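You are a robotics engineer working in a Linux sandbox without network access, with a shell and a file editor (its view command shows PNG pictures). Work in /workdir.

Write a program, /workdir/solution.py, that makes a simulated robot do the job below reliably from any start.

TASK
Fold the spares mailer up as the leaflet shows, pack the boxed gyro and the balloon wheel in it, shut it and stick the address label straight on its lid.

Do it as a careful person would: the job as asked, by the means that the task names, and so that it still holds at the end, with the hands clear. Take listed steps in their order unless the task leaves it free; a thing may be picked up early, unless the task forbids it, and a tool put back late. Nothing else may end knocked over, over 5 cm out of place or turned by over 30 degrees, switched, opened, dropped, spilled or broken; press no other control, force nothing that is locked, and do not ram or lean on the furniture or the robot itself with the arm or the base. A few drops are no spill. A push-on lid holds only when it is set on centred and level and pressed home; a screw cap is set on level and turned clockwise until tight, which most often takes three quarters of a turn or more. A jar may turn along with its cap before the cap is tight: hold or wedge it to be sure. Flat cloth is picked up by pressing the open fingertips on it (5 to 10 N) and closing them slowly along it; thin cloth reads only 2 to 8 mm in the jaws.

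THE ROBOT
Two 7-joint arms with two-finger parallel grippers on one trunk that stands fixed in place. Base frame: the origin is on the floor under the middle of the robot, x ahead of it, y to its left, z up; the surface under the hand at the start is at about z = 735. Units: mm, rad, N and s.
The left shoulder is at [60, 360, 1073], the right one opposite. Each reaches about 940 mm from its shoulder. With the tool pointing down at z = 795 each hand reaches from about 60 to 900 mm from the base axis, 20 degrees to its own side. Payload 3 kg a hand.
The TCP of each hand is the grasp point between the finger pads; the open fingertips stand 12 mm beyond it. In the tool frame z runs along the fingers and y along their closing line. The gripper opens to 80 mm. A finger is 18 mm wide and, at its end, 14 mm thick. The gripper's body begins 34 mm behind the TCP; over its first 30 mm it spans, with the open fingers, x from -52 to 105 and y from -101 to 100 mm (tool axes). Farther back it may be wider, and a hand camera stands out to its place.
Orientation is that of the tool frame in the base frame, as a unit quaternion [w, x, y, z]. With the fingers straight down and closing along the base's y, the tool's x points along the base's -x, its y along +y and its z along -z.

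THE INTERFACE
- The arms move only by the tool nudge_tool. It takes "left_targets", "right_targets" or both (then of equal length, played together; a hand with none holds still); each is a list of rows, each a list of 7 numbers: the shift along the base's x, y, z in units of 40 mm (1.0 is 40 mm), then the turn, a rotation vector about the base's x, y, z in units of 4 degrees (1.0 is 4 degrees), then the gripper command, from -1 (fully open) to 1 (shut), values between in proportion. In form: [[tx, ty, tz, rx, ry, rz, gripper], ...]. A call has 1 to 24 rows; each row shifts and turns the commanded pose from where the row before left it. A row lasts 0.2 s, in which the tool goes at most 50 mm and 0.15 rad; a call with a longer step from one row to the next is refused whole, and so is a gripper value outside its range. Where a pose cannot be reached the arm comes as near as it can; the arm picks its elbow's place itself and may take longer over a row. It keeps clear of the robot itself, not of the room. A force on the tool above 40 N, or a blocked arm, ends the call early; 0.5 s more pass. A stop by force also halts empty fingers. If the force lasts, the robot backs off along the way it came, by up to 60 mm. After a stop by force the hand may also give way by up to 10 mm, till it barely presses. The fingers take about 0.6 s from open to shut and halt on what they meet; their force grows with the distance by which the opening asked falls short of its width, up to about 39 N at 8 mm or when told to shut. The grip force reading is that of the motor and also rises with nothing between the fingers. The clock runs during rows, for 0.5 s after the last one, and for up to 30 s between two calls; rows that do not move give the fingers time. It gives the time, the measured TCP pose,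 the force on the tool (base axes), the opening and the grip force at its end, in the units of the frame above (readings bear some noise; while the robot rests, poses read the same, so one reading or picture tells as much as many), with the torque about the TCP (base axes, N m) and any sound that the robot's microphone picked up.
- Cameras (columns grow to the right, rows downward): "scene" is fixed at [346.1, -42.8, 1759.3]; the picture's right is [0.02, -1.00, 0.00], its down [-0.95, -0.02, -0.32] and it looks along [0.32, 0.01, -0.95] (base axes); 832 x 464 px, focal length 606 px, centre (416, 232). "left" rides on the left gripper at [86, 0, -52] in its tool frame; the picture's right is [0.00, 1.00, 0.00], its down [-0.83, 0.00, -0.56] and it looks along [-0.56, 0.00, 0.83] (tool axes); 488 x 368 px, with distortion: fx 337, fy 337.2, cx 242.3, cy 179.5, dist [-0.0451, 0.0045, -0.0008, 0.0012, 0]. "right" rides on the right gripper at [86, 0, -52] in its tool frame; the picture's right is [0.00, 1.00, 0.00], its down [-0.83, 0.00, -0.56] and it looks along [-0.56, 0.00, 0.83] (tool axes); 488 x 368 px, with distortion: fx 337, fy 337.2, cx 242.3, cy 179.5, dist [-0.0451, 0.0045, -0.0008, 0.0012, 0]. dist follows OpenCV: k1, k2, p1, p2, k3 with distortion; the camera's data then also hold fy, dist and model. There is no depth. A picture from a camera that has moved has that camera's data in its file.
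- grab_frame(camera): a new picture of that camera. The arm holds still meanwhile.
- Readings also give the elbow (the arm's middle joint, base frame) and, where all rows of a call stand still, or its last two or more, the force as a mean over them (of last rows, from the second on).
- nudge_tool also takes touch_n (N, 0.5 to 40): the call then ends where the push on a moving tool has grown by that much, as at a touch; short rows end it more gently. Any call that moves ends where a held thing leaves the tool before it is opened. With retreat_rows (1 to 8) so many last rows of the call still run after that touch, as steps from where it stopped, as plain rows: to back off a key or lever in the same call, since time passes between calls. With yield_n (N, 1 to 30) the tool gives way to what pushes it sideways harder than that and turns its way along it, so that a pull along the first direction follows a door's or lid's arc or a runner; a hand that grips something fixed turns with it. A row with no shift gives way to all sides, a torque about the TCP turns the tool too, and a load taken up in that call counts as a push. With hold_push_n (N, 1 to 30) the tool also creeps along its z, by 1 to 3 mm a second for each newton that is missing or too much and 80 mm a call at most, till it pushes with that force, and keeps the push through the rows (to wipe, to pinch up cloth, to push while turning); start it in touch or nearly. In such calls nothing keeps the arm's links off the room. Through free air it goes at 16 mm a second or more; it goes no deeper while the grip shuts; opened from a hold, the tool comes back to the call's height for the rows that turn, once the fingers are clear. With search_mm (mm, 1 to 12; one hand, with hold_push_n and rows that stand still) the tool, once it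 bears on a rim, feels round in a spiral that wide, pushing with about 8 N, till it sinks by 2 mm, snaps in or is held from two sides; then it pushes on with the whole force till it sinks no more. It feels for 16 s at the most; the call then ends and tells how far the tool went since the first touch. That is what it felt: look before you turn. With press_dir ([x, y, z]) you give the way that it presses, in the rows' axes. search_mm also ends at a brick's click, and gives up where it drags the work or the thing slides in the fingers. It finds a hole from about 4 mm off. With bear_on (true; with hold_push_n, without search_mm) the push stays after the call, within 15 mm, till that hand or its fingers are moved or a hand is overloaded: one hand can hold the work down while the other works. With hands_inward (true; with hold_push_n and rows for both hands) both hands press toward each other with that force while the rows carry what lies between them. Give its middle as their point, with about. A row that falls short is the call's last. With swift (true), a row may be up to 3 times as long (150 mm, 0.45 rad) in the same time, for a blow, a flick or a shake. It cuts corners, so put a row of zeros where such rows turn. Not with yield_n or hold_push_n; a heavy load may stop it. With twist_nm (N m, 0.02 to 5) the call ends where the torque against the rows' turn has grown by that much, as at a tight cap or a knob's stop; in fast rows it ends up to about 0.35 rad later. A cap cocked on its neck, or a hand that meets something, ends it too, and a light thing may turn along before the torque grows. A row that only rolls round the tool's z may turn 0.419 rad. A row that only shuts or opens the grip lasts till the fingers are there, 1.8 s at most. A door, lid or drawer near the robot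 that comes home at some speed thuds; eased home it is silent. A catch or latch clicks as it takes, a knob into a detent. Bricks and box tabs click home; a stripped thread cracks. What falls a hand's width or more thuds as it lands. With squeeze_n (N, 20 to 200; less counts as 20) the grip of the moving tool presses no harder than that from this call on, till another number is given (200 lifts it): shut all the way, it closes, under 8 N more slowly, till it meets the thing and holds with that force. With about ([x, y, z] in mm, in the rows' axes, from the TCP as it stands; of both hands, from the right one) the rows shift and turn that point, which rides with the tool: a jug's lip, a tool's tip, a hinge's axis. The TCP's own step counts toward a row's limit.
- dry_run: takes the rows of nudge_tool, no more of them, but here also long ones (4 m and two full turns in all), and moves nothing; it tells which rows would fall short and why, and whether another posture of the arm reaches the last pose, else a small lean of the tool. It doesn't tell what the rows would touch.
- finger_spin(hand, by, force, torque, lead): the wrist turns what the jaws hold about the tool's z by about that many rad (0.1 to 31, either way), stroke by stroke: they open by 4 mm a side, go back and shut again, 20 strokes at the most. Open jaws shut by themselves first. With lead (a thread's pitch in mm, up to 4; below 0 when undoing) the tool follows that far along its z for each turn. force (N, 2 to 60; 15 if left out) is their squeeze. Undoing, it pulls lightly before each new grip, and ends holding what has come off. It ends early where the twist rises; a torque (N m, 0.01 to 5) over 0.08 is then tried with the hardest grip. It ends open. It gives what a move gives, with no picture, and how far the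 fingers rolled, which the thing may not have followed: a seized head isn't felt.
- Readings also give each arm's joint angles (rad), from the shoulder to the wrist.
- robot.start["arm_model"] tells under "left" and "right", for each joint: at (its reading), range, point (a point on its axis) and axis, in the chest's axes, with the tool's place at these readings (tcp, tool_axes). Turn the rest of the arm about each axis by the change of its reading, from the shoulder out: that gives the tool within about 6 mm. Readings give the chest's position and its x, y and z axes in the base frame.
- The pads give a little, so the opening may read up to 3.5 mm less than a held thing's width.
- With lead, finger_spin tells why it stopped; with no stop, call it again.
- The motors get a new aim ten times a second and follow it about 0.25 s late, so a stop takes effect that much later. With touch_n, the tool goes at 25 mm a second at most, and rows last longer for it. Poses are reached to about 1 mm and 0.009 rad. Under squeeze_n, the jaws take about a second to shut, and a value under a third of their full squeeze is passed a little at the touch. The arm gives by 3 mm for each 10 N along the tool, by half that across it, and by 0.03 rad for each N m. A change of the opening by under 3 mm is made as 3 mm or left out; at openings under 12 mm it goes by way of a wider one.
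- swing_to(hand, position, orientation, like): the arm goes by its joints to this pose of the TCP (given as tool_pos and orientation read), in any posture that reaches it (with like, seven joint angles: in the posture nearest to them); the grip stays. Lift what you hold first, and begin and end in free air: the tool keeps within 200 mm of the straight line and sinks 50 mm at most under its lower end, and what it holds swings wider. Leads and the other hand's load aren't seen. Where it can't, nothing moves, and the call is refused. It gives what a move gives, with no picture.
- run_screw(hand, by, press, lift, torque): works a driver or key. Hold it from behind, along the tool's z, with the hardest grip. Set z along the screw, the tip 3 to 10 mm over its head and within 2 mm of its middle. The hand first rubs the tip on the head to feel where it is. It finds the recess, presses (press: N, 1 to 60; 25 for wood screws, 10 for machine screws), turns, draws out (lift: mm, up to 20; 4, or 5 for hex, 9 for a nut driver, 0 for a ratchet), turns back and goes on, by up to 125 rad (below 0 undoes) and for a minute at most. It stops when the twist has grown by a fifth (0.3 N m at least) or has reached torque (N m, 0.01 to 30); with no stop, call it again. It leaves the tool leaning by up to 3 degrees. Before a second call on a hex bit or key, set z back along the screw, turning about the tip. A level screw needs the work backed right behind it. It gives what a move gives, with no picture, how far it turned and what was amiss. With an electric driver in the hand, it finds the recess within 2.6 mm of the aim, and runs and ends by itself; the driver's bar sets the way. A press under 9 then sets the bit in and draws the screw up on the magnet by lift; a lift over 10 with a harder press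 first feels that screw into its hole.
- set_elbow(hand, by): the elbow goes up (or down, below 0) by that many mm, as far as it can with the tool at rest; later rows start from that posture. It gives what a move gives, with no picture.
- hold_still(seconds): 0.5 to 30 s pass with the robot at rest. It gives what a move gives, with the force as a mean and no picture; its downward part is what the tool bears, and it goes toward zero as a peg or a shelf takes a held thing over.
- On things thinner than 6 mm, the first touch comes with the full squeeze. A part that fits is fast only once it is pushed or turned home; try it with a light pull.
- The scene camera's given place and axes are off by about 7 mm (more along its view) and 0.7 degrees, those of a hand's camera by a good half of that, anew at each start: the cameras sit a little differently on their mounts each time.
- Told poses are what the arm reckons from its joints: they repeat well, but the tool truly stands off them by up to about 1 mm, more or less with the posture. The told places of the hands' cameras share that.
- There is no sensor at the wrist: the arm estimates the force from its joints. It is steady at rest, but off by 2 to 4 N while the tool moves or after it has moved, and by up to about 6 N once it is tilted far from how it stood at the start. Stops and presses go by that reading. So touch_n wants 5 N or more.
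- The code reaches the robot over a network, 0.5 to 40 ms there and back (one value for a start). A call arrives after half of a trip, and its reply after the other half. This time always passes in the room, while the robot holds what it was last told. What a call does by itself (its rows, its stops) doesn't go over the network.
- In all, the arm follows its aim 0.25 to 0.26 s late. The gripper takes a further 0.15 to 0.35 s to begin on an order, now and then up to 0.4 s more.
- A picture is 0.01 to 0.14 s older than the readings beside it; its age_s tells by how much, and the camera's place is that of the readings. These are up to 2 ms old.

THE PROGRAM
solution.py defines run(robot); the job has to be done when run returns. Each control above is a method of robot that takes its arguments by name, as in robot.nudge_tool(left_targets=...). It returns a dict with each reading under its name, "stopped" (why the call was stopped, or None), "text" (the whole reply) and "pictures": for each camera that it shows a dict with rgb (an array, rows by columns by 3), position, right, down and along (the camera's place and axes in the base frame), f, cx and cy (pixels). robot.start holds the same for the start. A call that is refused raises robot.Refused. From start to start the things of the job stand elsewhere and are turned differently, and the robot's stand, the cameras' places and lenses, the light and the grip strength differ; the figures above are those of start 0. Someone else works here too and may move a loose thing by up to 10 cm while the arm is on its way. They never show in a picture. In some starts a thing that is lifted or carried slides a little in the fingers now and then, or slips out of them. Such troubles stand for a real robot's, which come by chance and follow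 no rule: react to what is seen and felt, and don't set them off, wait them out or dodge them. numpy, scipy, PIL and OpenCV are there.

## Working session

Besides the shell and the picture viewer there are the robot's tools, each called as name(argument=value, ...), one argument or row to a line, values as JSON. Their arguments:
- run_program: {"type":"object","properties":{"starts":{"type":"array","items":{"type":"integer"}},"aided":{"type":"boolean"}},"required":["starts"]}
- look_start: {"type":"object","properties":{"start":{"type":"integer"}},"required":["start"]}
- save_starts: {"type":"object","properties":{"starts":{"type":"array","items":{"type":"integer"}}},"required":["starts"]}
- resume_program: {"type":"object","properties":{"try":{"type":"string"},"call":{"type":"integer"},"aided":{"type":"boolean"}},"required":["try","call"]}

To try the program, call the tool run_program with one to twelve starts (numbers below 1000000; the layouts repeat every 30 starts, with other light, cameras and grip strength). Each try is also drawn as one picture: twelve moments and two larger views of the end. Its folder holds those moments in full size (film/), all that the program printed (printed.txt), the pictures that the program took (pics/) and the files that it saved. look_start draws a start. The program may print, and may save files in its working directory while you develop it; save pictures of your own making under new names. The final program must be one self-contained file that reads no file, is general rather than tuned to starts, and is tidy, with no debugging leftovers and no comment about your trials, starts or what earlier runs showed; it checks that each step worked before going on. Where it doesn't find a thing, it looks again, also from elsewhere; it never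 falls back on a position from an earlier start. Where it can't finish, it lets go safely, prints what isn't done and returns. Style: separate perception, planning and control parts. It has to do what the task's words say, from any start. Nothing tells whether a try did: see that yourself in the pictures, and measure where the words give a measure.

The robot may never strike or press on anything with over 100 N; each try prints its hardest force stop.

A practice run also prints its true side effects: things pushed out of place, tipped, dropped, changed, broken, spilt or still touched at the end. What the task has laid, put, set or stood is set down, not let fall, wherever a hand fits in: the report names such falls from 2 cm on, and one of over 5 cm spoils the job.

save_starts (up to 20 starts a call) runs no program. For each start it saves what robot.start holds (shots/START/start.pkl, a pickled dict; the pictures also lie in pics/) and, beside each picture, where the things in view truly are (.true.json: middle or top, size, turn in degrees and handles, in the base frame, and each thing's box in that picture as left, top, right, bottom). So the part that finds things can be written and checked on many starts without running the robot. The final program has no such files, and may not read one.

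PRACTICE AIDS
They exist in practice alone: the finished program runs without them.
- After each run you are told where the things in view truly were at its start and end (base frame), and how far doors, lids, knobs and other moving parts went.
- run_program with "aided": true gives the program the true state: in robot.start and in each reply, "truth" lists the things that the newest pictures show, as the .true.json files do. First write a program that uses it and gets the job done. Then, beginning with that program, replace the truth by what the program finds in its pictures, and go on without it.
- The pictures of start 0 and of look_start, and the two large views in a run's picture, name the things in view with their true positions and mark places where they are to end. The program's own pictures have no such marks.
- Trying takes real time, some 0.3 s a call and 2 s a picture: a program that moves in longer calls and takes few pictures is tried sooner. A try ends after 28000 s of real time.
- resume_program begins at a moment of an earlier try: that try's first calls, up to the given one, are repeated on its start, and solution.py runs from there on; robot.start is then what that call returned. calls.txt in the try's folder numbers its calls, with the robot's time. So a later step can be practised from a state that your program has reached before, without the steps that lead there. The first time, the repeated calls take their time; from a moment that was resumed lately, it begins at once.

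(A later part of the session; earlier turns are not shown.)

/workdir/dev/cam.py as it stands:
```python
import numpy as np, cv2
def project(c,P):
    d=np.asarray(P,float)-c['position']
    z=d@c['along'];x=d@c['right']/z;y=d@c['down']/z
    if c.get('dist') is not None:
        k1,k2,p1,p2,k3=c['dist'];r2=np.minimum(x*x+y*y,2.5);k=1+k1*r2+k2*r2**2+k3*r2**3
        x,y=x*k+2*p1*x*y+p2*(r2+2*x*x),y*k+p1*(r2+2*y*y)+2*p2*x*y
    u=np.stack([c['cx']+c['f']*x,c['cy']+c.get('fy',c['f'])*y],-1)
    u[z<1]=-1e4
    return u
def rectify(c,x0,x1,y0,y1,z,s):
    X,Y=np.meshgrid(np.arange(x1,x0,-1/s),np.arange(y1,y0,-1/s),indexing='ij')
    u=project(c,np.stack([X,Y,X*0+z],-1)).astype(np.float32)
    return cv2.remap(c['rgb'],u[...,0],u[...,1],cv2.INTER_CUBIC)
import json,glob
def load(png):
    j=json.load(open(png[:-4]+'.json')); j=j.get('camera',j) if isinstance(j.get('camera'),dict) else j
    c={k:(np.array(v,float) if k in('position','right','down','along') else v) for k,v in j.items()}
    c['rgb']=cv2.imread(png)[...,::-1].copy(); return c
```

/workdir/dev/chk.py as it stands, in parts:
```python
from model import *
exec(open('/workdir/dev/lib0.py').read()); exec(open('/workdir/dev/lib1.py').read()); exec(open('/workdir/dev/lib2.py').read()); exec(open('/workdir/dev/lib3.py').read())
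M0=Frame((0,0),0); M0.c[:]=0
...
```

```bash
cd /workdir
mkdir -p src && cat > src/a_base.py <<'E'
"""Fold the spares mailer, pack the gyro and the wheel, shut it and stick the label on.

Parts: geometry (what the things look like), perception (where they are), control (how the
arms move), planning (where the hands go) and the job (the steps and their checks).
Lengths are in mm and angles in degrees. A mailer's frame has u ahead, v to the left and z up
from the middle of its base panel.
"""
import math
import re

import cv2
import numpy as np
from scipy.spatial.transform import Rotation, Slerp

HANDS = ("left", "right")
SIDE = {"left": 1, "right": -1}
OTHER = {"left": "right", "right": "left"}


class Trouble(Exception):
    """A step did not work."""


# ------------------------------------------------------------------ geometry

BOARD_Z = 747.0
CARD = 3.0
CARD_Z = BOARD_Z + CARD / 2
HALF_BASE = 56.5
WALL = 57.5
LID = 110.0
LABEL_Z = 822.0 - CARD_Z


def sin(degrees):
    return math.sin(math.radians(degrees))


def cos(degrees):
    return math.cos(math.radians(degrees))


def rot_x(degrees):
    c, s = cos(degrees), sin(degrees)
    return np.array([[1, 0, 0], [0, c, -s], [0, s, c]])


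def rot_y(degrees):
    c, s = cos(degrees), sin(degrees)
    return np.array([[c, 0, s], [0, 1, 0], [-s, 0, c]])


def rot_z(degrees):
    c, s = cos(degrees), sin(degrees)
    return np.array([[c, -s, 0], [s, c, 0], [0, 0, 1]])


class Frame:
    """An origin and axes in the base frame."""

    def __init__(self, origin, axes):
        self.origin = np.asarray(origin, float)
        self.axes = axes

    @classmethod
    def on_board(cls, x, y, yaw=0.0):
        return cls((x, y, CARD_Z), rot_z(yaw))

    @classmethod
    def of(cls, state):
        return cls.on_board(state["x"], state["y"], state["yaw"])

    def point(self, local):
        return self.origin + np.asarray(local, float) @ self.axes.T

    def local(self, point):
        return (np.asarray(point, float) - self.origin) @ self.axes

    def moved(self, offset, turn=np.eye(3)):
        return Frame(self.point(offset), self.axes @ turn)

    def hinged(self, pivot, turn):
        return self.moved(pivot - turn @ pivot, turn)


class Slab:
    """A convex outline with a thickness, and points spread along its edges."""

    def __init__(self, outline, low, high, spacing=5.0, blind=()):
        corners = np.array(outline, float)
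        if cv2.contourArea(corners.astype(np.float32), True) < 0:
            corners = corners[::-1]
        self.corners = corners
        normals, offsets, points, tangents = [(0, 0, 1), (0, 0, -1)], [high, -low], [], []
        for a, b in zip(corners, np.roll(corners, -1, 0)):
            length = np.linalg.norm(b - a)
            along = (b - a) / length
            normals.append((along[1], -along[0], 0))
            offsets.append(along[1] * a[0] - along[0] * a[1])
            count = max(1, round(length / spacing))
            for k in range(count):
                u, v = a + (b - a) * (k + 0.5) / count
                if not any(u0 < abs(u) < u1 and v0 < abs(v) < v1 for u0, u1, v0, v1 in blind):
                    points += [(u, v, low), (u, v, high)]
                    tangents += [(*along, 0)] * 2
            if high - low > 2 * spacing:
                heights = np.arange(low + spacing / 2, high, spacing)
                points += [(*a, z) for z in heights]
                tangents += [(0, 0, 1)] * len(heights)
        self.normals, self.offsets = np.array(normals, float), np.array(offsets, float)
        self.points, self.tangents = np.array(points, float), np.array(tangents, float)

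    def crossed(self, eye, rays):
        """Which rays from the eye (all in the slab's own frame) pass through it."""
        slope = rays @ self.normals.T
        reach = (self.offsets - self.normals @ eye) / np.where(np.abs(slope) < 1e-12, 1e-12, slope)
        enter = np.where(slope < 0, reach, 0).max(1)
        return enter < np.where(slope >= 0, reach, np.inf).min(1)


class Solid:
    """A rigid thing on the board: one slab, placed by x, y and yaw."""

    def __init__(self, outline, low, high, colour):
        self.slabs = {"body": Slab(outline, low, high, 4.0)}
        self.colour = colour

    def frames(self, state):
        return {"body": Frame.of(state)}


class Mailer:
    """The die-cut blank: panels that turn about their creases by the angles of a state."""

    colour = "card"

    def __init__(self):
        def both(half):
            return half + [(u, -v) for u, v in half[::-1]]

        outlines = {
            "base": both([(-56.5, 98), (56.5, 98)]),
            "front": both([(-56.5, 95), (-114, 95)]),
            "back": both([(56.5, 95), (114, 95)]),
            "lid": both([(114, 87), (224, 87)]),
            "tuck": both([(224, 83), (260, 83), (272, 77), (278, 62)]),
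        }
        self.creases = {"front": ("base", "u", -56.5), "back": ("base", "u", 56.5),
                        "lid": ("back", "u", 114), "tuck": ("lid", "u", 224)}
        ear = [(59, 95), (59, 145), (63, 149), (97, 149), (111, 125), (113, 95)]
        wing = [(117, 87), (120, 101), (130, 114), (145, 127), (164, 137), (197, 137), (217, 87)]
        flaps = {
            "front ear": ("front", 95, [(-u, v) for u, v in ear]),
            "back ear": ("back", 95, ear),
            "outer": ("base", 98, [(-58, 98), (58, 98), (58, 156), (-58, 156)]),
            "top": ("{} outer", 156, [(-54, 156), (54, 156), (54, 163), (-54, 163)]),
            "inner": ("{} top", 163, [(-54, 163), (54, 163), (51, 220), (-51, 220)]),
            "wing": ("lid", 87, wing),
        }
        for hand, side in SIDE.items():
            for name, (parent, v_crease, outline) in flaps.items():
                outlines[f"{hand} {name}"] = [(u, side * v) for u, v in outline]
                self.creases[f"{hand} {name}"] = (parent.format(hand), "v", side * v_crease)
        notch_and_tabs = [(105, 120, -1, 14), (15, 45, 215, 225)]
        self.slabs = {name: Slab(outline, -CARD / 2, CARD / 2, blind=notch_and_tabs)
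                      for name, outline in outlines.items()}

    def frames(self, state):
        frames = {"base": Frame.of(state)}
        for name, (parent, across, at) in self.creases.items():
            angle = math.copysign(1, at) * state.get(name, 0.0)
            if across == "u":
                frames[name] = frames[parent].hinged(np.array([at, 0, 0]), rot_y(-angle))
            else:
                frames[name] = frames[parent].hinged(np.array([0, at, 0]), rot_x(angle))
        return frames


def rectangle(length, width):
    return [(a * length / 2, b * width / 2) for a, b in ((1, 1), (-1, 1), (-1, -1), (1, -1))]


MAILER = Mailer()
GYRO = Solid(rectangle(45, 75), -CARD / 2, 17 - CARD / 2, "blue")
LABEL = Solid(rectangle(90, 66), LABEL_Z - 0.2, LABEL_Z, "white")
E
cat > src/b_percep.py <<'E'


# ---------------------------------------------------------------- perception

class View:
    """One picture with its camera. The mount (shift and turn) corrects the camera's told place."""

    def __init__(self, name, shot, mounts):
        self.name, self.mounts = name, mounts
        self.eye = np.array(shot["position"], float)
        told = np.column_stack([shot["right"], shot["down"], shot["along"]])
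        self.axes = Rotation.from_matrix(told).as_matrix()
        self.focal = np.array([shot["f"], shot.get("fy", shot["f"])], float)
        self.centre = np.array([shot["cx"], shot["cy"]], float)
        self.dist = np.zeros(5) if shot.get("dist") is None else np.array(shot["dist"], float)
        rgb = np.asarray(shot["rgb"], np.float32)
        self.height, self.width = rgb.shape[:2]
        self.grey = rgb @ np.float32([0.3, 0.59, 0.11])
        red, green, blue = np.log(cv2.GaussianBlur(rgb, (0, 0), 0.7) + 6).transpose(2, 0, 1)
        self.tints = {"card": red - blue, "blue": blue - red, "white": 0.6 * green,
                      "yellow": green - blue}

    def frame(self):
        mount = self.mounts[self.name]
        turn = Rotation.from_rotvec(np.radians(mount[3:])).as_matrix()
        return Frame(self.eye, self.axes).moved(mount[:3], turn)

    def pixels(self, local):
        """Pixels of points given in the camera's own frame."""
        depth = np.maximum(local[..., 2], 1e-3)
        x, y = local[..., 0] / depth, local[..., 1] / depth
        k1, k2, p1, p2, k3 = self.dist
        r2 = np.minimum(x * x + y * y, 2.5)
        gain = 1 + r2 * (k1 + r2 * (k2 + r2 * k3))
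        bent = np.stack([x * gain + 2 * p1 * x * y + p2 * (r2 + 2 * x * x),
                         y * gain + p1 * (r2 + 2 * y * y) + 2 * p2 * x * y], -1)
        return np.clip(self.centre + self.focal * bent, -1e4, 1e4)

    def project(self, points):
        return self.pixels(self.frame().local(points))

    def shows(self, pixels, margin=5):
        """Which pixels lie in the picture and, for a hand's camera, above its own fingers."""
        bottom = self.height - margin if self.name == "scene" else 0.75 * self.height
        x, y = pixels[..., 0], pixels[..., 1]
        return (x > margin) & (x < self.width - margin) & (y > margin) & (y < bottom)

    @staticmethod
    def sample(image, pixels):
        grid = np.asarray(pixels, np.float32)
        return cv2.remap(image, grid[..., 0], grid[..., 1], cv2.INTER_LINEAR,
                         borderMode=cv2.BORDER_REPLICATE)


class Outline:
    """The points of a shape's edges that stand against the background in one view."""

    def __init__(self, shape, state, view):
        self.view = view
        frames, camera = shape.frames(state), view.frame()
        self.names = np.concatenate([[name] * len(slab.points) for name, slab in shape.slabs.items()])
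        self.local = np.vstack([slab.points for slab in shape.slabs.values()])
        points = camera.local(self.points(frames))
        tangents = np.vstack([slab.tangents @ frames[name].axes.T
                              for name, slab in shape.slabs.items()]) @ camera.axes
        rays = points / np.linalg.norm(points, axis=1)[:, None]
        across = np.cross(rays, tangents)
        size = np.linalg.norm(across, axis=1)
        across /= np.maximum(size, 1e-9)[:, None] * view.focal[0]

        def covered(offset):
            probes = (rays + offset * across) @ camera.axes.T
            return np.any([slab.crossed(frames[name].local(camera.origin), probes @ frames[name].axes)
                           for name, slab in shape.slabs.items()], 0)

        one, other = covered(0.05), covered(-0.05)
        across[one] *= -1
        pixels = view.pixels(points)
        keep = (one != other) & ~covered(2.5) & ~covered(5) & covered(-2.5)
        keep &= (size > 0.3) & (points[:, 2] > 40) & view.shows(pixels)
        along = (view.pixels(points + 0.1 * tangents) - pixels)[keep]
        normals = along[:, ::-1] * [1, -1] / np.linalg.norm(along, axis=1)[:, None]
        outward = (view.pixels(rays + across) - pixels)[keep]
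        self.normals = normals * np.sign((normals * outward).sum(1))[:, None]
        self.names, self.local, self.pixels = self.names[keep], self.local[keep], pixels[keep]
        self.scale = view.focal[0] / points[keep, 2]

    def points(self, frames):
        points = np.zeros_like(self.local)
        for name, frame in frames.items():
            own = self.names == name
            points[own] = frame.point(self.local[own])
        return points

    def measure(self, colour, reach):
        """How many pixels outward the true edge lies from each point; nan where none is seen."""
        if not len(self.pixels):
            return np.zeros(0)
        limit = np.clip(reach * self.scale, 2.5, 45)[:, None]
        steps = np.arange(-math.ceil(limit.max()) - 5, math.ceil(limit.max()) + 5.1, 0.5)
        line = self.pixels[:, None] + self.normals[:, None] * steps[:, None]
        beside = self.normals[:, None, ::-1] * [1, -1]
        tint, grey = (np.mean([self.view.sample(image, line + k * beside) for k in (-1, 0, 1)], 0)
                      for image in (self.view.tints[colour], self.view.grey))
        drop = np.mean([np.roll(tint, k, 1) - np.roll(tint, -k, 1) for k in (2, 4, 6)], 0)
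        peak = (drop >= np.roll(drop, 1, 1)) & (drop >= np.roll(drop, -1, 1))
        valid = peak & (drop > 0.22) & (np.abs(steps) <= limit) & self.view.shows(line)
        best = np.argmax(valid * np.minimum(drop, 0.45) * np.exp(-(steps / limit) ** 2), 1)
        near = np.abs(steps - steps[best][:, None]) <= 2
        slope = np.roll(grey, 1, 1) - np.roll(grey, -1, 1)
        slope *= np.sign((slope * near).sum(1))[:, None]
        sharp = (slope * near).max(1) > 5
        weight = np.where(sharp[:, None], slope, drop) * near
        weight = np.maximum(weight - 0.4 * weight.max(1)[:, None], 0)
        offset = (weight * steps).sum(1) / np.maximum(weight.sum(1), 1e-9)
        return np.where(valid.any(1), offset, np.nan)


class Fit:
    """A shape's state that lays its outline best onto the edges in some views.

    spread names what may change and by about how much; reach is how far off the edges may be;
    cameras names those whose mounts are calibrated along with it.
    """

    EDGE_PIXELS = 1.0
    MOUNT_SPREAD = np.array([5.0, 5.0, 5.0, 0.6, 0.6, 0.6])

    def __init__(self, shape, guess, spread, views, reach=12.0, cameras=()):
        self.shape, self.state, self.views = shape, dict(guess), views
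        self.free, self.cameras = list(spread), cameras
        sigma = np.concatenate([list(spread.values())] + [self.MOUNT_SPREAD] * len(cameras))
        first = self._values()
        for span in [max(2.5, reach * 0.7 ** k) for k in range(int(3 * math.log(reach)) + 2)]:
            outlines = [Outline(shape, self.state, view) for view in views]
            offsets = np.concatenate([o.measure(shape.colour, span) for o in outlines])
            scale = np.concatenate([np.maximum(0.7, 0.3 * span * o.scale) for o in outlines])
            seen = np.isfinite(offsets)
            slopes, values = self._slopes(outlines)[seen], self._values()
            step = np.zeros(len(values))
            for _ in range(6):
                weight = 1 / (1 + ((offsets[seen] - slopes @ step) / scale[seen]) ** 2) ** 2
                weighted = slopes.T * weight / (scale[seen] / 0.7 * self.EDGE_PIXELS) ** 2
                information = weighted @ slopes + np.diag(sigma ** -2.0)
                step = np.linalg.solve(information, weighted @ offsets[seen] + (first - values) / sigma ** 2)
            self._assign(values + step)
        self.error = dict(zip(self.free, np.sqrt(np.diag(np.linalg.inv(information)))))
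        self.outlines = [Outline(shape, self.state, view) for view in views]
        self.offsets = np.concatenate([o.measure(shape.colour, 2.5) for o in self.outlines])
        self.names = np.concatenate([o.names for o in self.outlines])
        self.matched = np.abs(np.nan_to_num(self.offsets, nan=9.0)) < 1.5

    def support(self, *panels):
        """The share of the outline (of these panels) that the pictures bear out."""
        own = np.isin(self.names, panels) if panels else np.ones(len(self.names), bool)
        return self.matched[own].sum() / max(own.sum(), 8)

    def _values(self):
        mounts = [self.views[0].mounts[name] for name in self.cameras]
        return np.concatenate([[self.state.get(key, 0.0) for key in self.free]] + mounts)

    def _assign(self, values):
        self.state.update(zip(self.free, values))
        for name, mount in zip(self.cameras, values[len(self.free):].reshape(-1, 6)):
            self.views[0].mounts[name] = mount.copy()

    def _slopes(self, outlines):
        values, columns = self._values(), []
        for change in 0.01 * np.eye(len(values)):
            self._assign(values + change)
            frames = self.shape.frames(self.state)
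            columns.append(np.concatenate([((o.view.project(o.points(frames)) - o.pixels) * o.normals).sum(1)
                                           for o in outlines]) / 0.01)
        self._assign(values)
        return np.array(columns).T
E
cat > dev/pt.py <<'E'
import sys,glob,json,time
sys.path.insert(0,'/workdir/dev')
import cam
for f in sorted(glob.glob('/workdir/src/[a-c]_*.py')): exec(compile(open(f).read(),f,'exec'))
np.set_printoptions(precision=2,suppress=True,linewidth=200)
def mounts0(): return {n:np.zeros(6) for n in ('left','right','scene')}
def view(png,mounts): return View(png[:-4].split('_')[-1],cam.load(png),mounts) 
def overlay(fit,pngs,sc=1.0):
    out=[];i=0
    for o,p in zip(fit.outlines,pngs):
        im=cv2.resize(cv2.imread(p),None,fx=sc,fy=sc,interpolation=cv2.INTER_CUBIC)
        for px,m in zip(o.pixels,fit.matched[i:i+len(o.pixels)]): cv2.circle(im,tuple(np.round((px+.5)*sc-.5).astype(int)),1,(0,255,0) if m else (0,0,255),-1)
        i+=len(o.pixels); cv2.putText(im,p.split('/')[-1][:-4],(5,15),0,0.5,(0,255,255),1); out.append(im)
    return out
def sheet(ims,cols,path='/workdir/tmp/a.png'):
    H=max(i.shape[0] for i in ims);W=max(i.shape[1] for i in ims)
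    ims=[np.pad(i,((0,H-i.shape[0]),(0,W-i.shape[1]),(0,0))) for i in ims]
    while len(ims)%cols: ims.append(ims[0]*0)
    cv2.imwrite(path,np.vstack([np.hstack(ims[i:i+cols]) for i in range(0,len(ims),cols)]))
TRUE={1:(572,-71,13),4:(572,-120,0),9:(572,80,0),19:(565,96,0),22:(576,-51,-4),28:(565,-5,0)}
E
cat > dev/t5.py <<'E'
from pt import *
res={}
for s,t in TRUE.items():
    P=[p for p in sorted(glob.glob(f'/workdir/runs/059_start{s}/pics/*.png')) if 'scene' not in p and '000_' not in p]
    m=mounts0(); V=[view(p,m) for p in P]; t0=time.process_time()
    f=Fit(MAILER,dict(x=t[0]+4,y=t[1]-5,yaw=t[2]+1),dict(x=20,y=20,yaw=5),V,15,('left','right'))
    print(s,np.array([f.state[k] for k in('x','y','yaw')])-t,m['left'],m['right'],'sup %.2f n%d rms %.2f mean %.2f'%(f.support(),len(f.names),np.sqrt(np.mean(f.offsets[f.matched]**2)),np.mean(f.offsets[f.matched])),'t%.1f'%(time.process_time()-t0))
    if s==22: sheet(overlay(f,P),4)
E
cd dev && python t5.py
```

```text
1 [-0.17  0.12 -0.07] [ 2.78 -4.02  7.87  0.   -0.06  0.04] [ 2.3  -0.54  1.35 -0.08  0.17 -0.28] sup 0.67 n1334 rms 0.55 mean -0.15 t2.9
4 [-0.68  0.39  0.05] [-3.89 -2.6   1.12 -0.16 -0.28 -0.03] [-1.05 -0.05  1.17  0.11  0.4  -0.11] sup 0.64 n1340 rms 0.56 mean -0.13 t3.0
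9 [-0.22  1.25 -0.06] [ 4.22  1.1  -5.68 -0.03 -0.35  0.05] [ 6.91 -2.11  9.51 -0.32 -0.12 -0.27] sup 0.64 n1363 rms 0.60 mean -0.18 t3.0
19 [ 0.5  -3.05 -0.21] [-1.94 -4.41 -8.28 -0.35 -0.56  0.02] [-4.06 -3.08 -3.63 -0.09 -0.34  0.22] sup 0.59 n1343 rms 0.56 mean -0.16 t3.0
22 [-0.01  0.32  0.02] [-1.53 -2.71  0.86 -0.66 -0.09  0.02] [-2.95 -2.42 -0.39 -0.37  0.06  0.3 ] sup 0.79 n1451 rms 0.66 mean -0.21 t3.0
28 [-1.79  0.55  0.11] [ 4.22 -2.33  4.15 -0.14  0.18 -0.11] [-5.06 -4.09  1.65  0.03 -0.21  0.13] sup 0.66 n1359 rms 0.61 mean -0.19 t3.0
```

View /workdir/tmp/a.png

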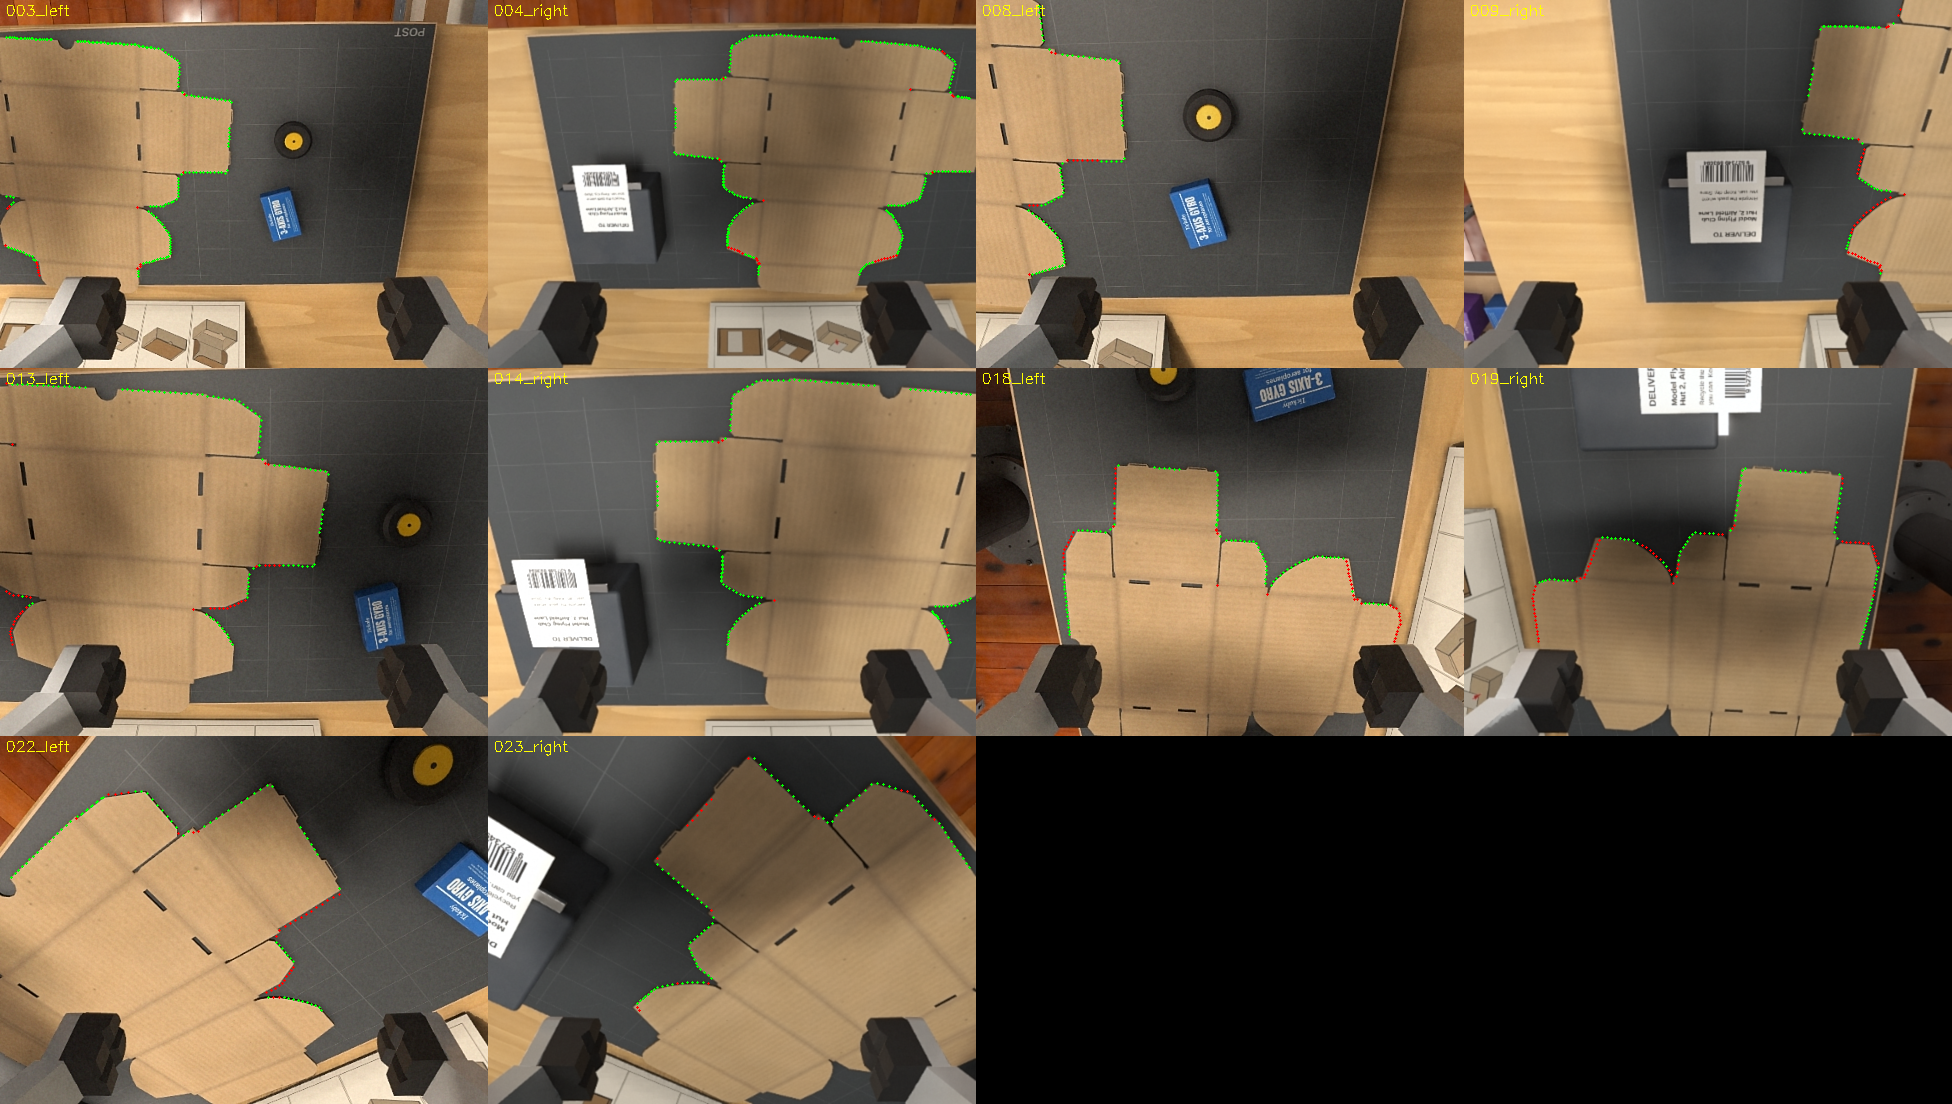

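```bash
cd /workdir/dev && cat > t6.py <<'E'
from pt import *
import collections
R=collections.defaultdict(list); acc=[]
for s,t in TRUE.items():
    P=[p for p in sorted(glob.glob(f'/workdir/runs/059_start{s}/pics/*.png')) if 'scene' not in p and '000_' not in p]
    m=mounts0(); V=[view(p,m) for p in P]
    f=Fit(MAILER,dict(x=t[0],y=t[1],yaw=t[2]),dict(x=20,y=20,yaw=5),V,10,('left','right'))
    print(s,np.array([f.state[k] for k in('x','y','yaw')])-t,m['left'],m['right'],'sup %.2f n%d rms %.2f mean %.2f'%(f.support(),len(f.names),np.sqrt(np.mean(f.offsets[f.matched]**2)),np.mean(f.offsets[f.matched])))
    F=Frame.of(f.state)
    for o in f.outlines:
        off=o.measure('card',4)
        for n,l,d,sc in zip(o.names,o.local,off,o.scale):
            if np.isfinite(d):
                c=MAILER.slabs[n].corners; c2=np.roll(c,-1,0)
                e=np.argmin([np.linalg.norm(l[:2]-a)+np.linalg.norm(l[:2]-b)-np.linalg.norm(a-b) for a,b in zip(c,c2)])
                key=tuple(sorted([(float(c[e][0]),abs(float(c[e][1]))),(float(c2[e][0]),abs(float(c2[e][1])))]))
                R[(n.replace('left ','').replace('right ',''),key)].append((d/sc,l[2],(np.linalg.norm(np.array([l[0],abs(l[1])])-key[0])/max(1,np.linalg.norm(np.subtract(*key))))))
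        U,W=np.meshgrid(np.arange(-125,290,0.25),np.arange(230,0,-0.25))
        for sg in (1,-1):
            px=o.view.project(F.point(np.stack([U,sg*W,U*0+1.5],-1))); g=o.view.sample(o.view.grey,px); g[~o.view.shows(px)]=np.nan
            if s in (22,1): acc.append(g/np.nanpercentile(g,70) if np.isfinite(g).any() else g)
for k in sorted(R):
    a=np.array(R[k]); md=lambda x:'%5.2f(%d)'%(np.median(x),len(x)) if len(x) else '   -   '
    print(k,'top',md(a[a[:,1]>0,0]),'bot',md(a[a[:,1]<0,0]),'first/second',md(a[(a[:,2]<.5)&(a[:,1]>0),0]),md(a[(a[:,2]>.5)&(a[:,1]>0),0]))
im=np.nan_to_num(np.nanmedian(acc,0))*200; im=cv2.cvtColor(im.clip(0,255).astype(np.uint8),cv2.COLOR_GRAY2BGR)
for n,sl in MAILER.slabs.items():
    for c in sl.corners:
        if c[1]>0: cv2.circle(im,(int((c[0]+125)*4),int((230-c[1])*4)),2,(0,0,255),-1)
for u in range(-120,290,20): cv2.line(im,((u+125)*4,0),((u+125)*4,10),(0,255,255)); cv2.putText(im,str(u),((u+125)*4-10,24),0,0.4,(0,255,255))
cv2.imwrite('../tmp/a.png',im)
E
python t6.py 2>/dev/null
```

```text
1 [-0.16  0.13 -0.07] [ 2.81 -4.01  7.85  0.   -0.06  0.04] [ 2.25 -0.56  1.36 -0.08  0.17 -0.28] sup 0.67 n1334 rms 0.55 mean -0.15
4 [-0.68  0.37  0.04] [-3.9  -2.6   1.12 -0.17 -0.28 -0.03] [-1.01 -0.08  1.13  0.11  0.39 -0.1 ] sup 0.64 n1340 rms 0.56 mean -0.13
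9 [-0.21  1.26 -0.06] [ 4.23  1.1  -5.68 -0.03 -0.35  0.05] [ 6.9  -2.09  9.47 -0.33 -0.12 -0.26] sup 0.64 n1364 rms 0.61 mean -0.18
19 [ 0.4   1.62 -0.22] [ 5.93 -3.55 -5.64 -0.12 -1.05 -0.18] [ 1.1   0.14 -6.51  0.23 -0.51  0.1 ] sup 0.59 n1354 rms 0.60 mean -0.16
22 [-0.01  0.32  0.02] [-1.53 -2.72  0.85 -0.66 -0.09  0.02] [-2.96 -2.42 -0.39 -0.37  0.06  0.3 ] sup 0.79 n1451 rms 0.66 mean -0.21
28 [-1.71  0.48  0.11] [ 4.32 -2.18  4.25 -0.13  0.15 -0.11] [-5.23 -4.22  1.95  0.02 -0.19  0.12] sup 0.66 n1359 rms 0.62 mean -0.20
('back ear', ((63.0, 149.0), (97.0, 149.0))) top -0.51(161) bot -0.44(349) first/second -0.48(67) -0.53(71)
('back ear', ((97.0, 149.0), (111.0, 125.0))) top -0.93(369) bot -0.04(71) first/second -0.83(176) -0.99(193)
('back ear', ((111.0, 125.0), (113.0, 95.0))) top -0.59(346) bot  2.56(6) first/second -0.60(233) -0.53(113)
('front', ((-114.0, 95.0), (-114.0, 95.0))) top  0.19(241) bot  0.13(61) first/second    -     0.19(241)
('front ear', ((-113.0, 95.0), (-111.0, 125.0))) top -0.61(81) bot -0.59(28) first/second -0.60(39) -0.63(42)
('front ear', ((-111.0, 125.0), (-97.0, 149.0))) top -0.51(180) bot -0.65(105) first/second -0.67(83) -0.47(97)
('front ear', ((-97.0, 149.0), (-63.0, 149.0))) top -0.28(144) bot -0.24(309) first/second -0.25(60) -0.32(63)
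('front ear', ((-63.0, 149.0), (-59.0, 145.0))) top    -    bot -0.29(8) first/second    -       -   
('inner', ((-54.0, 163.0), (-51.0, 220.0))) top -0.62(163) bot -0.01(531) first/second -0.62(78) -0.62(71)
('inner', ((-51.0, 220.0), (51.0, 220.0))) top  0.39(183) bot  0.48(321) first/second  0.39(91)  0.39(92)
('inner', ((51.0, 220.0), (54.0, 163.0))) top -0.29(603) bot  0.55(104) first/second -0.25(273) -0.32(275)
('lid', ((114.0, 87.0), (224.0, 87.0))) top -1.09(13) bot  1.71(13) first/second    -    -1.09(13)
('lid', ((224.0, 87.0), (224.0, 87.0))) top -0.48(9) bot    -    first/second    -    -0.48(9)
('outer', ((-58.0, 98.0), (-58.0, 156.0))) top -0.20(19) bot  0.13(60) first/second    -    -0.20(19)
('outer', ((-58.0, 156.0), (58.0, 156.0))) top  1.77(8) bot  2.26(9) first/second    -     1.77(8)
('outer', ((58.0, 98.0), (58.0, 156.0))) top -0.11(60) bot  0.88(8) first/second    -    -0.11(60)
('top', ((-54.0, 156.0), (-54.0, 163.0))) top  1.98(11) bot  2.02(37) first/second    -       -   
('top', ((54.0, 156.0), (54.0, 163.0))) top  2.29(48) bot  2.07(5) first/second    -       -   
('tuck', ((224.0, 83.0), (260.0, 83.0))) top -1.90(60) bot  0.22(122) first/second -1.85(37) -2.40(12)
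('tuck', ((260.0, 83.0), (272.0, 77.0))) top -3.01(2) bot -0.09(31) first/second -3.20(1)    -   
('tuck', ((272.0, 77.0), (278.0, 62.0))) top  0.17(9) bot    -    first/second -0.45(7)  0.29(1)
('tuck', ((278.0, 62.0), (278.0, 62.0))) top  0.02(10) bot    -    first/second    -     0.02(10)
('wing', ((117.0, 87.0), (120.0, 101.0))) top    -    bot -1.81(8) first/second    -       -   
('wing', ((120.0, 101.0), (130.0, 114.0))) top -0.87(33) bot -0.75(224) first/second -0.77(11) -1.26(11)
('wing', ((130.0, 114.0), (145.0, 127.0))) top -1.65(75) bot -0.81(242) first/second -1.56(39) -1.93(36)
('wing', ((145.0, 127.0), (164.0, 137.0))) top -1.99(72) bot -0.59(231) first/second -2.05(36) -1.76(36)
('wing', ((164.0, 137.0), (197.0, 137.0))) top -0.23(103) bot -0.01(301) first/second -0.23(50) -0.23(39)
('wing', ((197.0, 137.0), (217.0, 87.0))) top  1.68(353) bot    -    first/second  1.83(146)  1.45(170)
```

View /workdir/tmp/a.png

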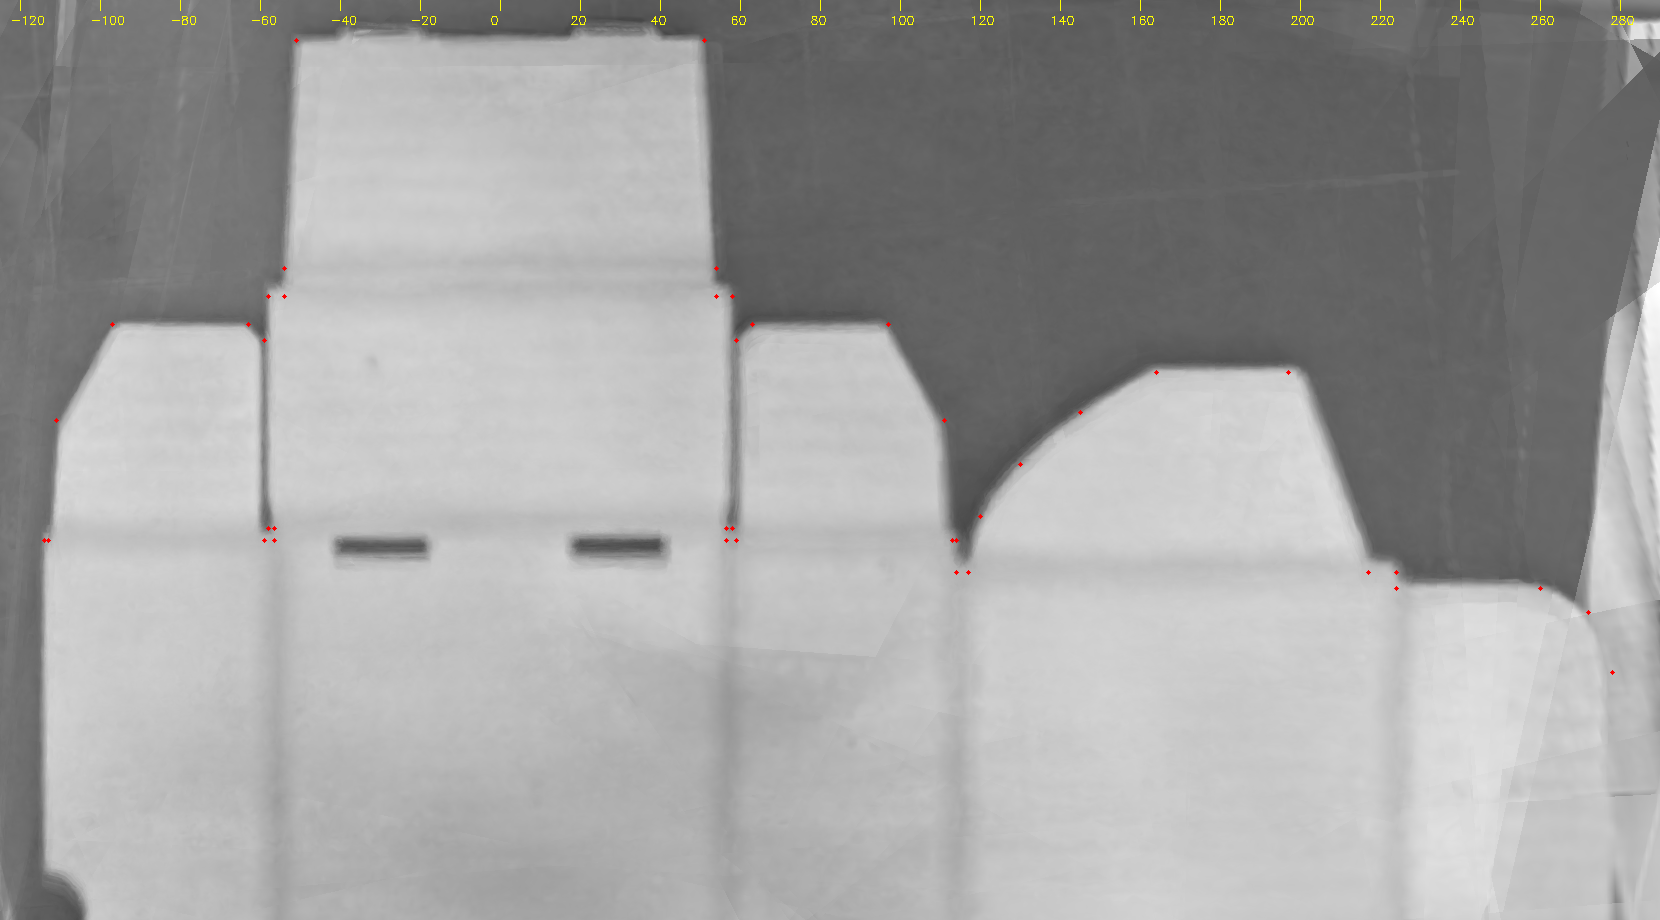

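```bash
cd /workdir && python - <<'E'
s=open('src/a_base.py').read()
s=s.replace("ear = [(59, 95), (59, 145), (63, 149), (97, 149), (111, 125), (113, 95)]","ear = [(59.5, 95), (59.5, 145), (63, 148.6), (96.5, 148.6), (110.4, 124.6), (112.4, 95)]")
s=s.replace("wing = [(117, 87), (120, 101), (130, 114), (145, 127), (164, 137), (197, 137), (217, 87)]","wing = [(118, 87), (121, 100.5), (131, 113), (146, 125.8), (164.5, 137), (199, 137), (218.5, 87)]")
s=s.replace("""("base", 98, [(-58, 98), (58, 98), (58, 156), (-58, 156)])""","""("base", 98, [(-58, 98), (58, 98), (58, 158), (-58, 158)])""")
s=s.replace("""("{} outer", 156, [(-54, 156), (54, 156), (54, 163), (-54, 163)])""","""("{} outer", 156.5, [(-54, 156.5), (54, 156.5), (54, 163.5), (-54, 163.5)])""")
s=s.replace("""("{} top", 163, [(-54, 163), (54, 163), (51, 220), (-51, 220)])""","""("{} top", 163.5, [(-54, 163.5), (54, 163.5), (50.7, 220.4), (-50.7, 220.4)])""")
s=s.replace("both([(114, 87), (224, 87)])","both([(114, 88), (225, 88)])")
open('src/a_base.py','w').write(s)
E
cd dev && python t6.py 2>/dev/null | cut -c1-150
```

```text
1 [ 0.14  0.09 -0.22] [ 3.3  -3.64  6.85 -0.1  -0.15  0.14] [ 1.13 -0.36  1.47 -0.05  0.36 -0.16] sup 0.74 n1379 rms 0.45 mean -0.08
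4 [-0.58 -0.13  0.1 ] [-5.4  -2.85 -0.14 -0.27 -0.13 -0.09] [-0.6   0.15  2.21  0.13  0.3  -0.15] sup 0.72 n1363 rms 0.43 mean -0.10
9 [-0.    1.35  0.09] [ 3.52  2.21 -4.47  0.15 -0.27 -0.15] [ 5.88 -0.45  8.37 -0.27  0.04 -0.3 ] sup 0.77 n1396 rms 0.50 mean -0.15
19 [ 0.44 -2.6  -0.32] [-1.63 -3.52 -6.7  -0.23 -0.6   0.1 ] [-3.99 -1.19 -4.8   0.15 -0.3   0.25] sup 0.68 n1392 rms 0.48 mean -0.12
22 [0.54 0.09 0.08] [-0.58 -1.04  0.02 -0.57 -0.23 -0.03] [-2.33 -1.51  0.87 -0.32 -0.02  0.17] sup 0.91 n1481 rms 0.54 mean -0.22
28 [-1.1  -0.43 -0.03] [ 3.6  -1.67  3.28 -0.26  0.09 -0.13] [-6.78 -4.81  1.67 -0.09 -0.05  0.41] sup 0.78 n1396 rms 0.49 mean -0.17
('back ear', ((63.0, 148.6), (96.5, 148.6))) top -0.19(164) bot -0.50(350) first/second -0.17(68) -0.22(72)
('back ear', ((96.5, 148.6), (110.4, 124.6))) top -0.32(370) bot  0.12(72) first/second -0.25(176) -0.36(194)
('back ear', ((110.4, 124.6), (112.4, 95.0))) top -0.01(376) bot  2.25(6) first/second -0.00(233) -0.02(143)
('front', ((-114.0, 95.0), (-114.0, 95.0))) top  0.21(237) bot  0.10(61) first/second    -     0.21(237)
('front ear', ((-112.4, 95.0), (-110.4, 124.6))) top -0.09(75) bot -0.04(34) first/second -0.07(36) -0.13(39)
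('front ear', ((-110.4, 124.6), (-96.5, 148.6))) top -0.14(183) bot -0.46(106) first/second -0.24(87) -0.09(96)
('front ear', ((-96.5, 148.6), (-63.0, 148.6))) top -0.13(145) bot -0.23(313) first/second -0.15(61) -0.12(63)
('front ear', ((-63.0, 148.6), (-59.5, 145.0))) top    -    bot -0.46(10) first/second    -       -   
('inner', ((-54.0, 163.5), (-50.7, 220.4))) top -0.48(174) bot -0.06(531) first/second -0.51(98) -0.43(76)
('inner', ((-50.7, 220.4), (50.7, 220.4))) top -0.25(183) bot -0.18(324) first/second -0.26(91) -0.23(92)
('inner', ((50.7, 220.4), (54.0, 163.5))) top -0.20(603) bot  0.39(110) first/second -0.10(273) -0.26(330)
('lid', ((114.0, 88.0), (225.0, 88.0))) top -0.81(14) bot  0.39(31) first/second    -    -0.81(14)
('lid', ((225.0, 88.0), (225.0, 88.0))) top -0.13(11) bot    -    first/second    -    -0.13(11)
('outer', ((-58.0, 98.0), (-58.0, 158.0))) top -0.23(39) bot  0.01(91) first/second    -    -0.23(39)
('outer', ((-58.0, 158.0), (58.0, 158.0))) top  0.12(10) bot  0.30(28) first/second  0.97(1)  0.03(9)
('outer', ((58.0, 98.0), (58.0, 158.0))) top -0.19(80) bot  0.65(18) first/second    -    -0.19(80)
('top', ((-54.0, 156.5), (-54.0, 163.5))) top -0.19(14) bot  0.14(46) first/second    -       -   
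('top', ((54.0, 156.5), (54.0, 163.5))) top  0.63(53) bot  0.38(10) first/second    -       -   
('tuck', ((224.0, 83.0), (260.0, 83.0))) top -0.64(65) bot -0.18(120) first/second -0.58(40) -1.14(13)
('tuck', ((260.0, 83.0), (272.0, 77.0))) top -1.68(2) bot -0.65(31) first/second -1.84(1)    -   
('tuck', ((272.0, 77.0), (278.0, 62.0))) top -0.34(8) bot    -    first/second -0.82(6) -0.13(1)
('tuck', ((278.0, 62.0), (278.0, 62.0))) top -0.20(10) bot    -    first/second    -    -0.20(10)
('wing', ((118.0, 87.0), (121.0, 100.5))) top    -    bot -0.37(19) first/second    -       -   
('wing', ((121.0, 100.5), (131.0, 113.0))) top  0.27(39) bot -0.05(225) first/second  0.26(13)  0.16(13)
('wing', ((131.0, 113.0), (146.0, 125.8))) top -0.16(78) bot  0.01(243) first/second  0.04(41) -0.36(37)
('wing', ((146.0, 125.8), (164.5, 137.0))) top -0.67(72) bot -0.32(232) first/second -0.65(36) -0.76(36)
('wing', ((164.5, 137.0), (199.0, 137.0))) top -0.73(101) bot -0.44(300) first/second -0.84(48) -0.64(39)
('wing', ((199.0, 137.0), (218.5, 87.0))) top  0.61(466) bot    -    first/second  0.86(222)  0.23(198)
```

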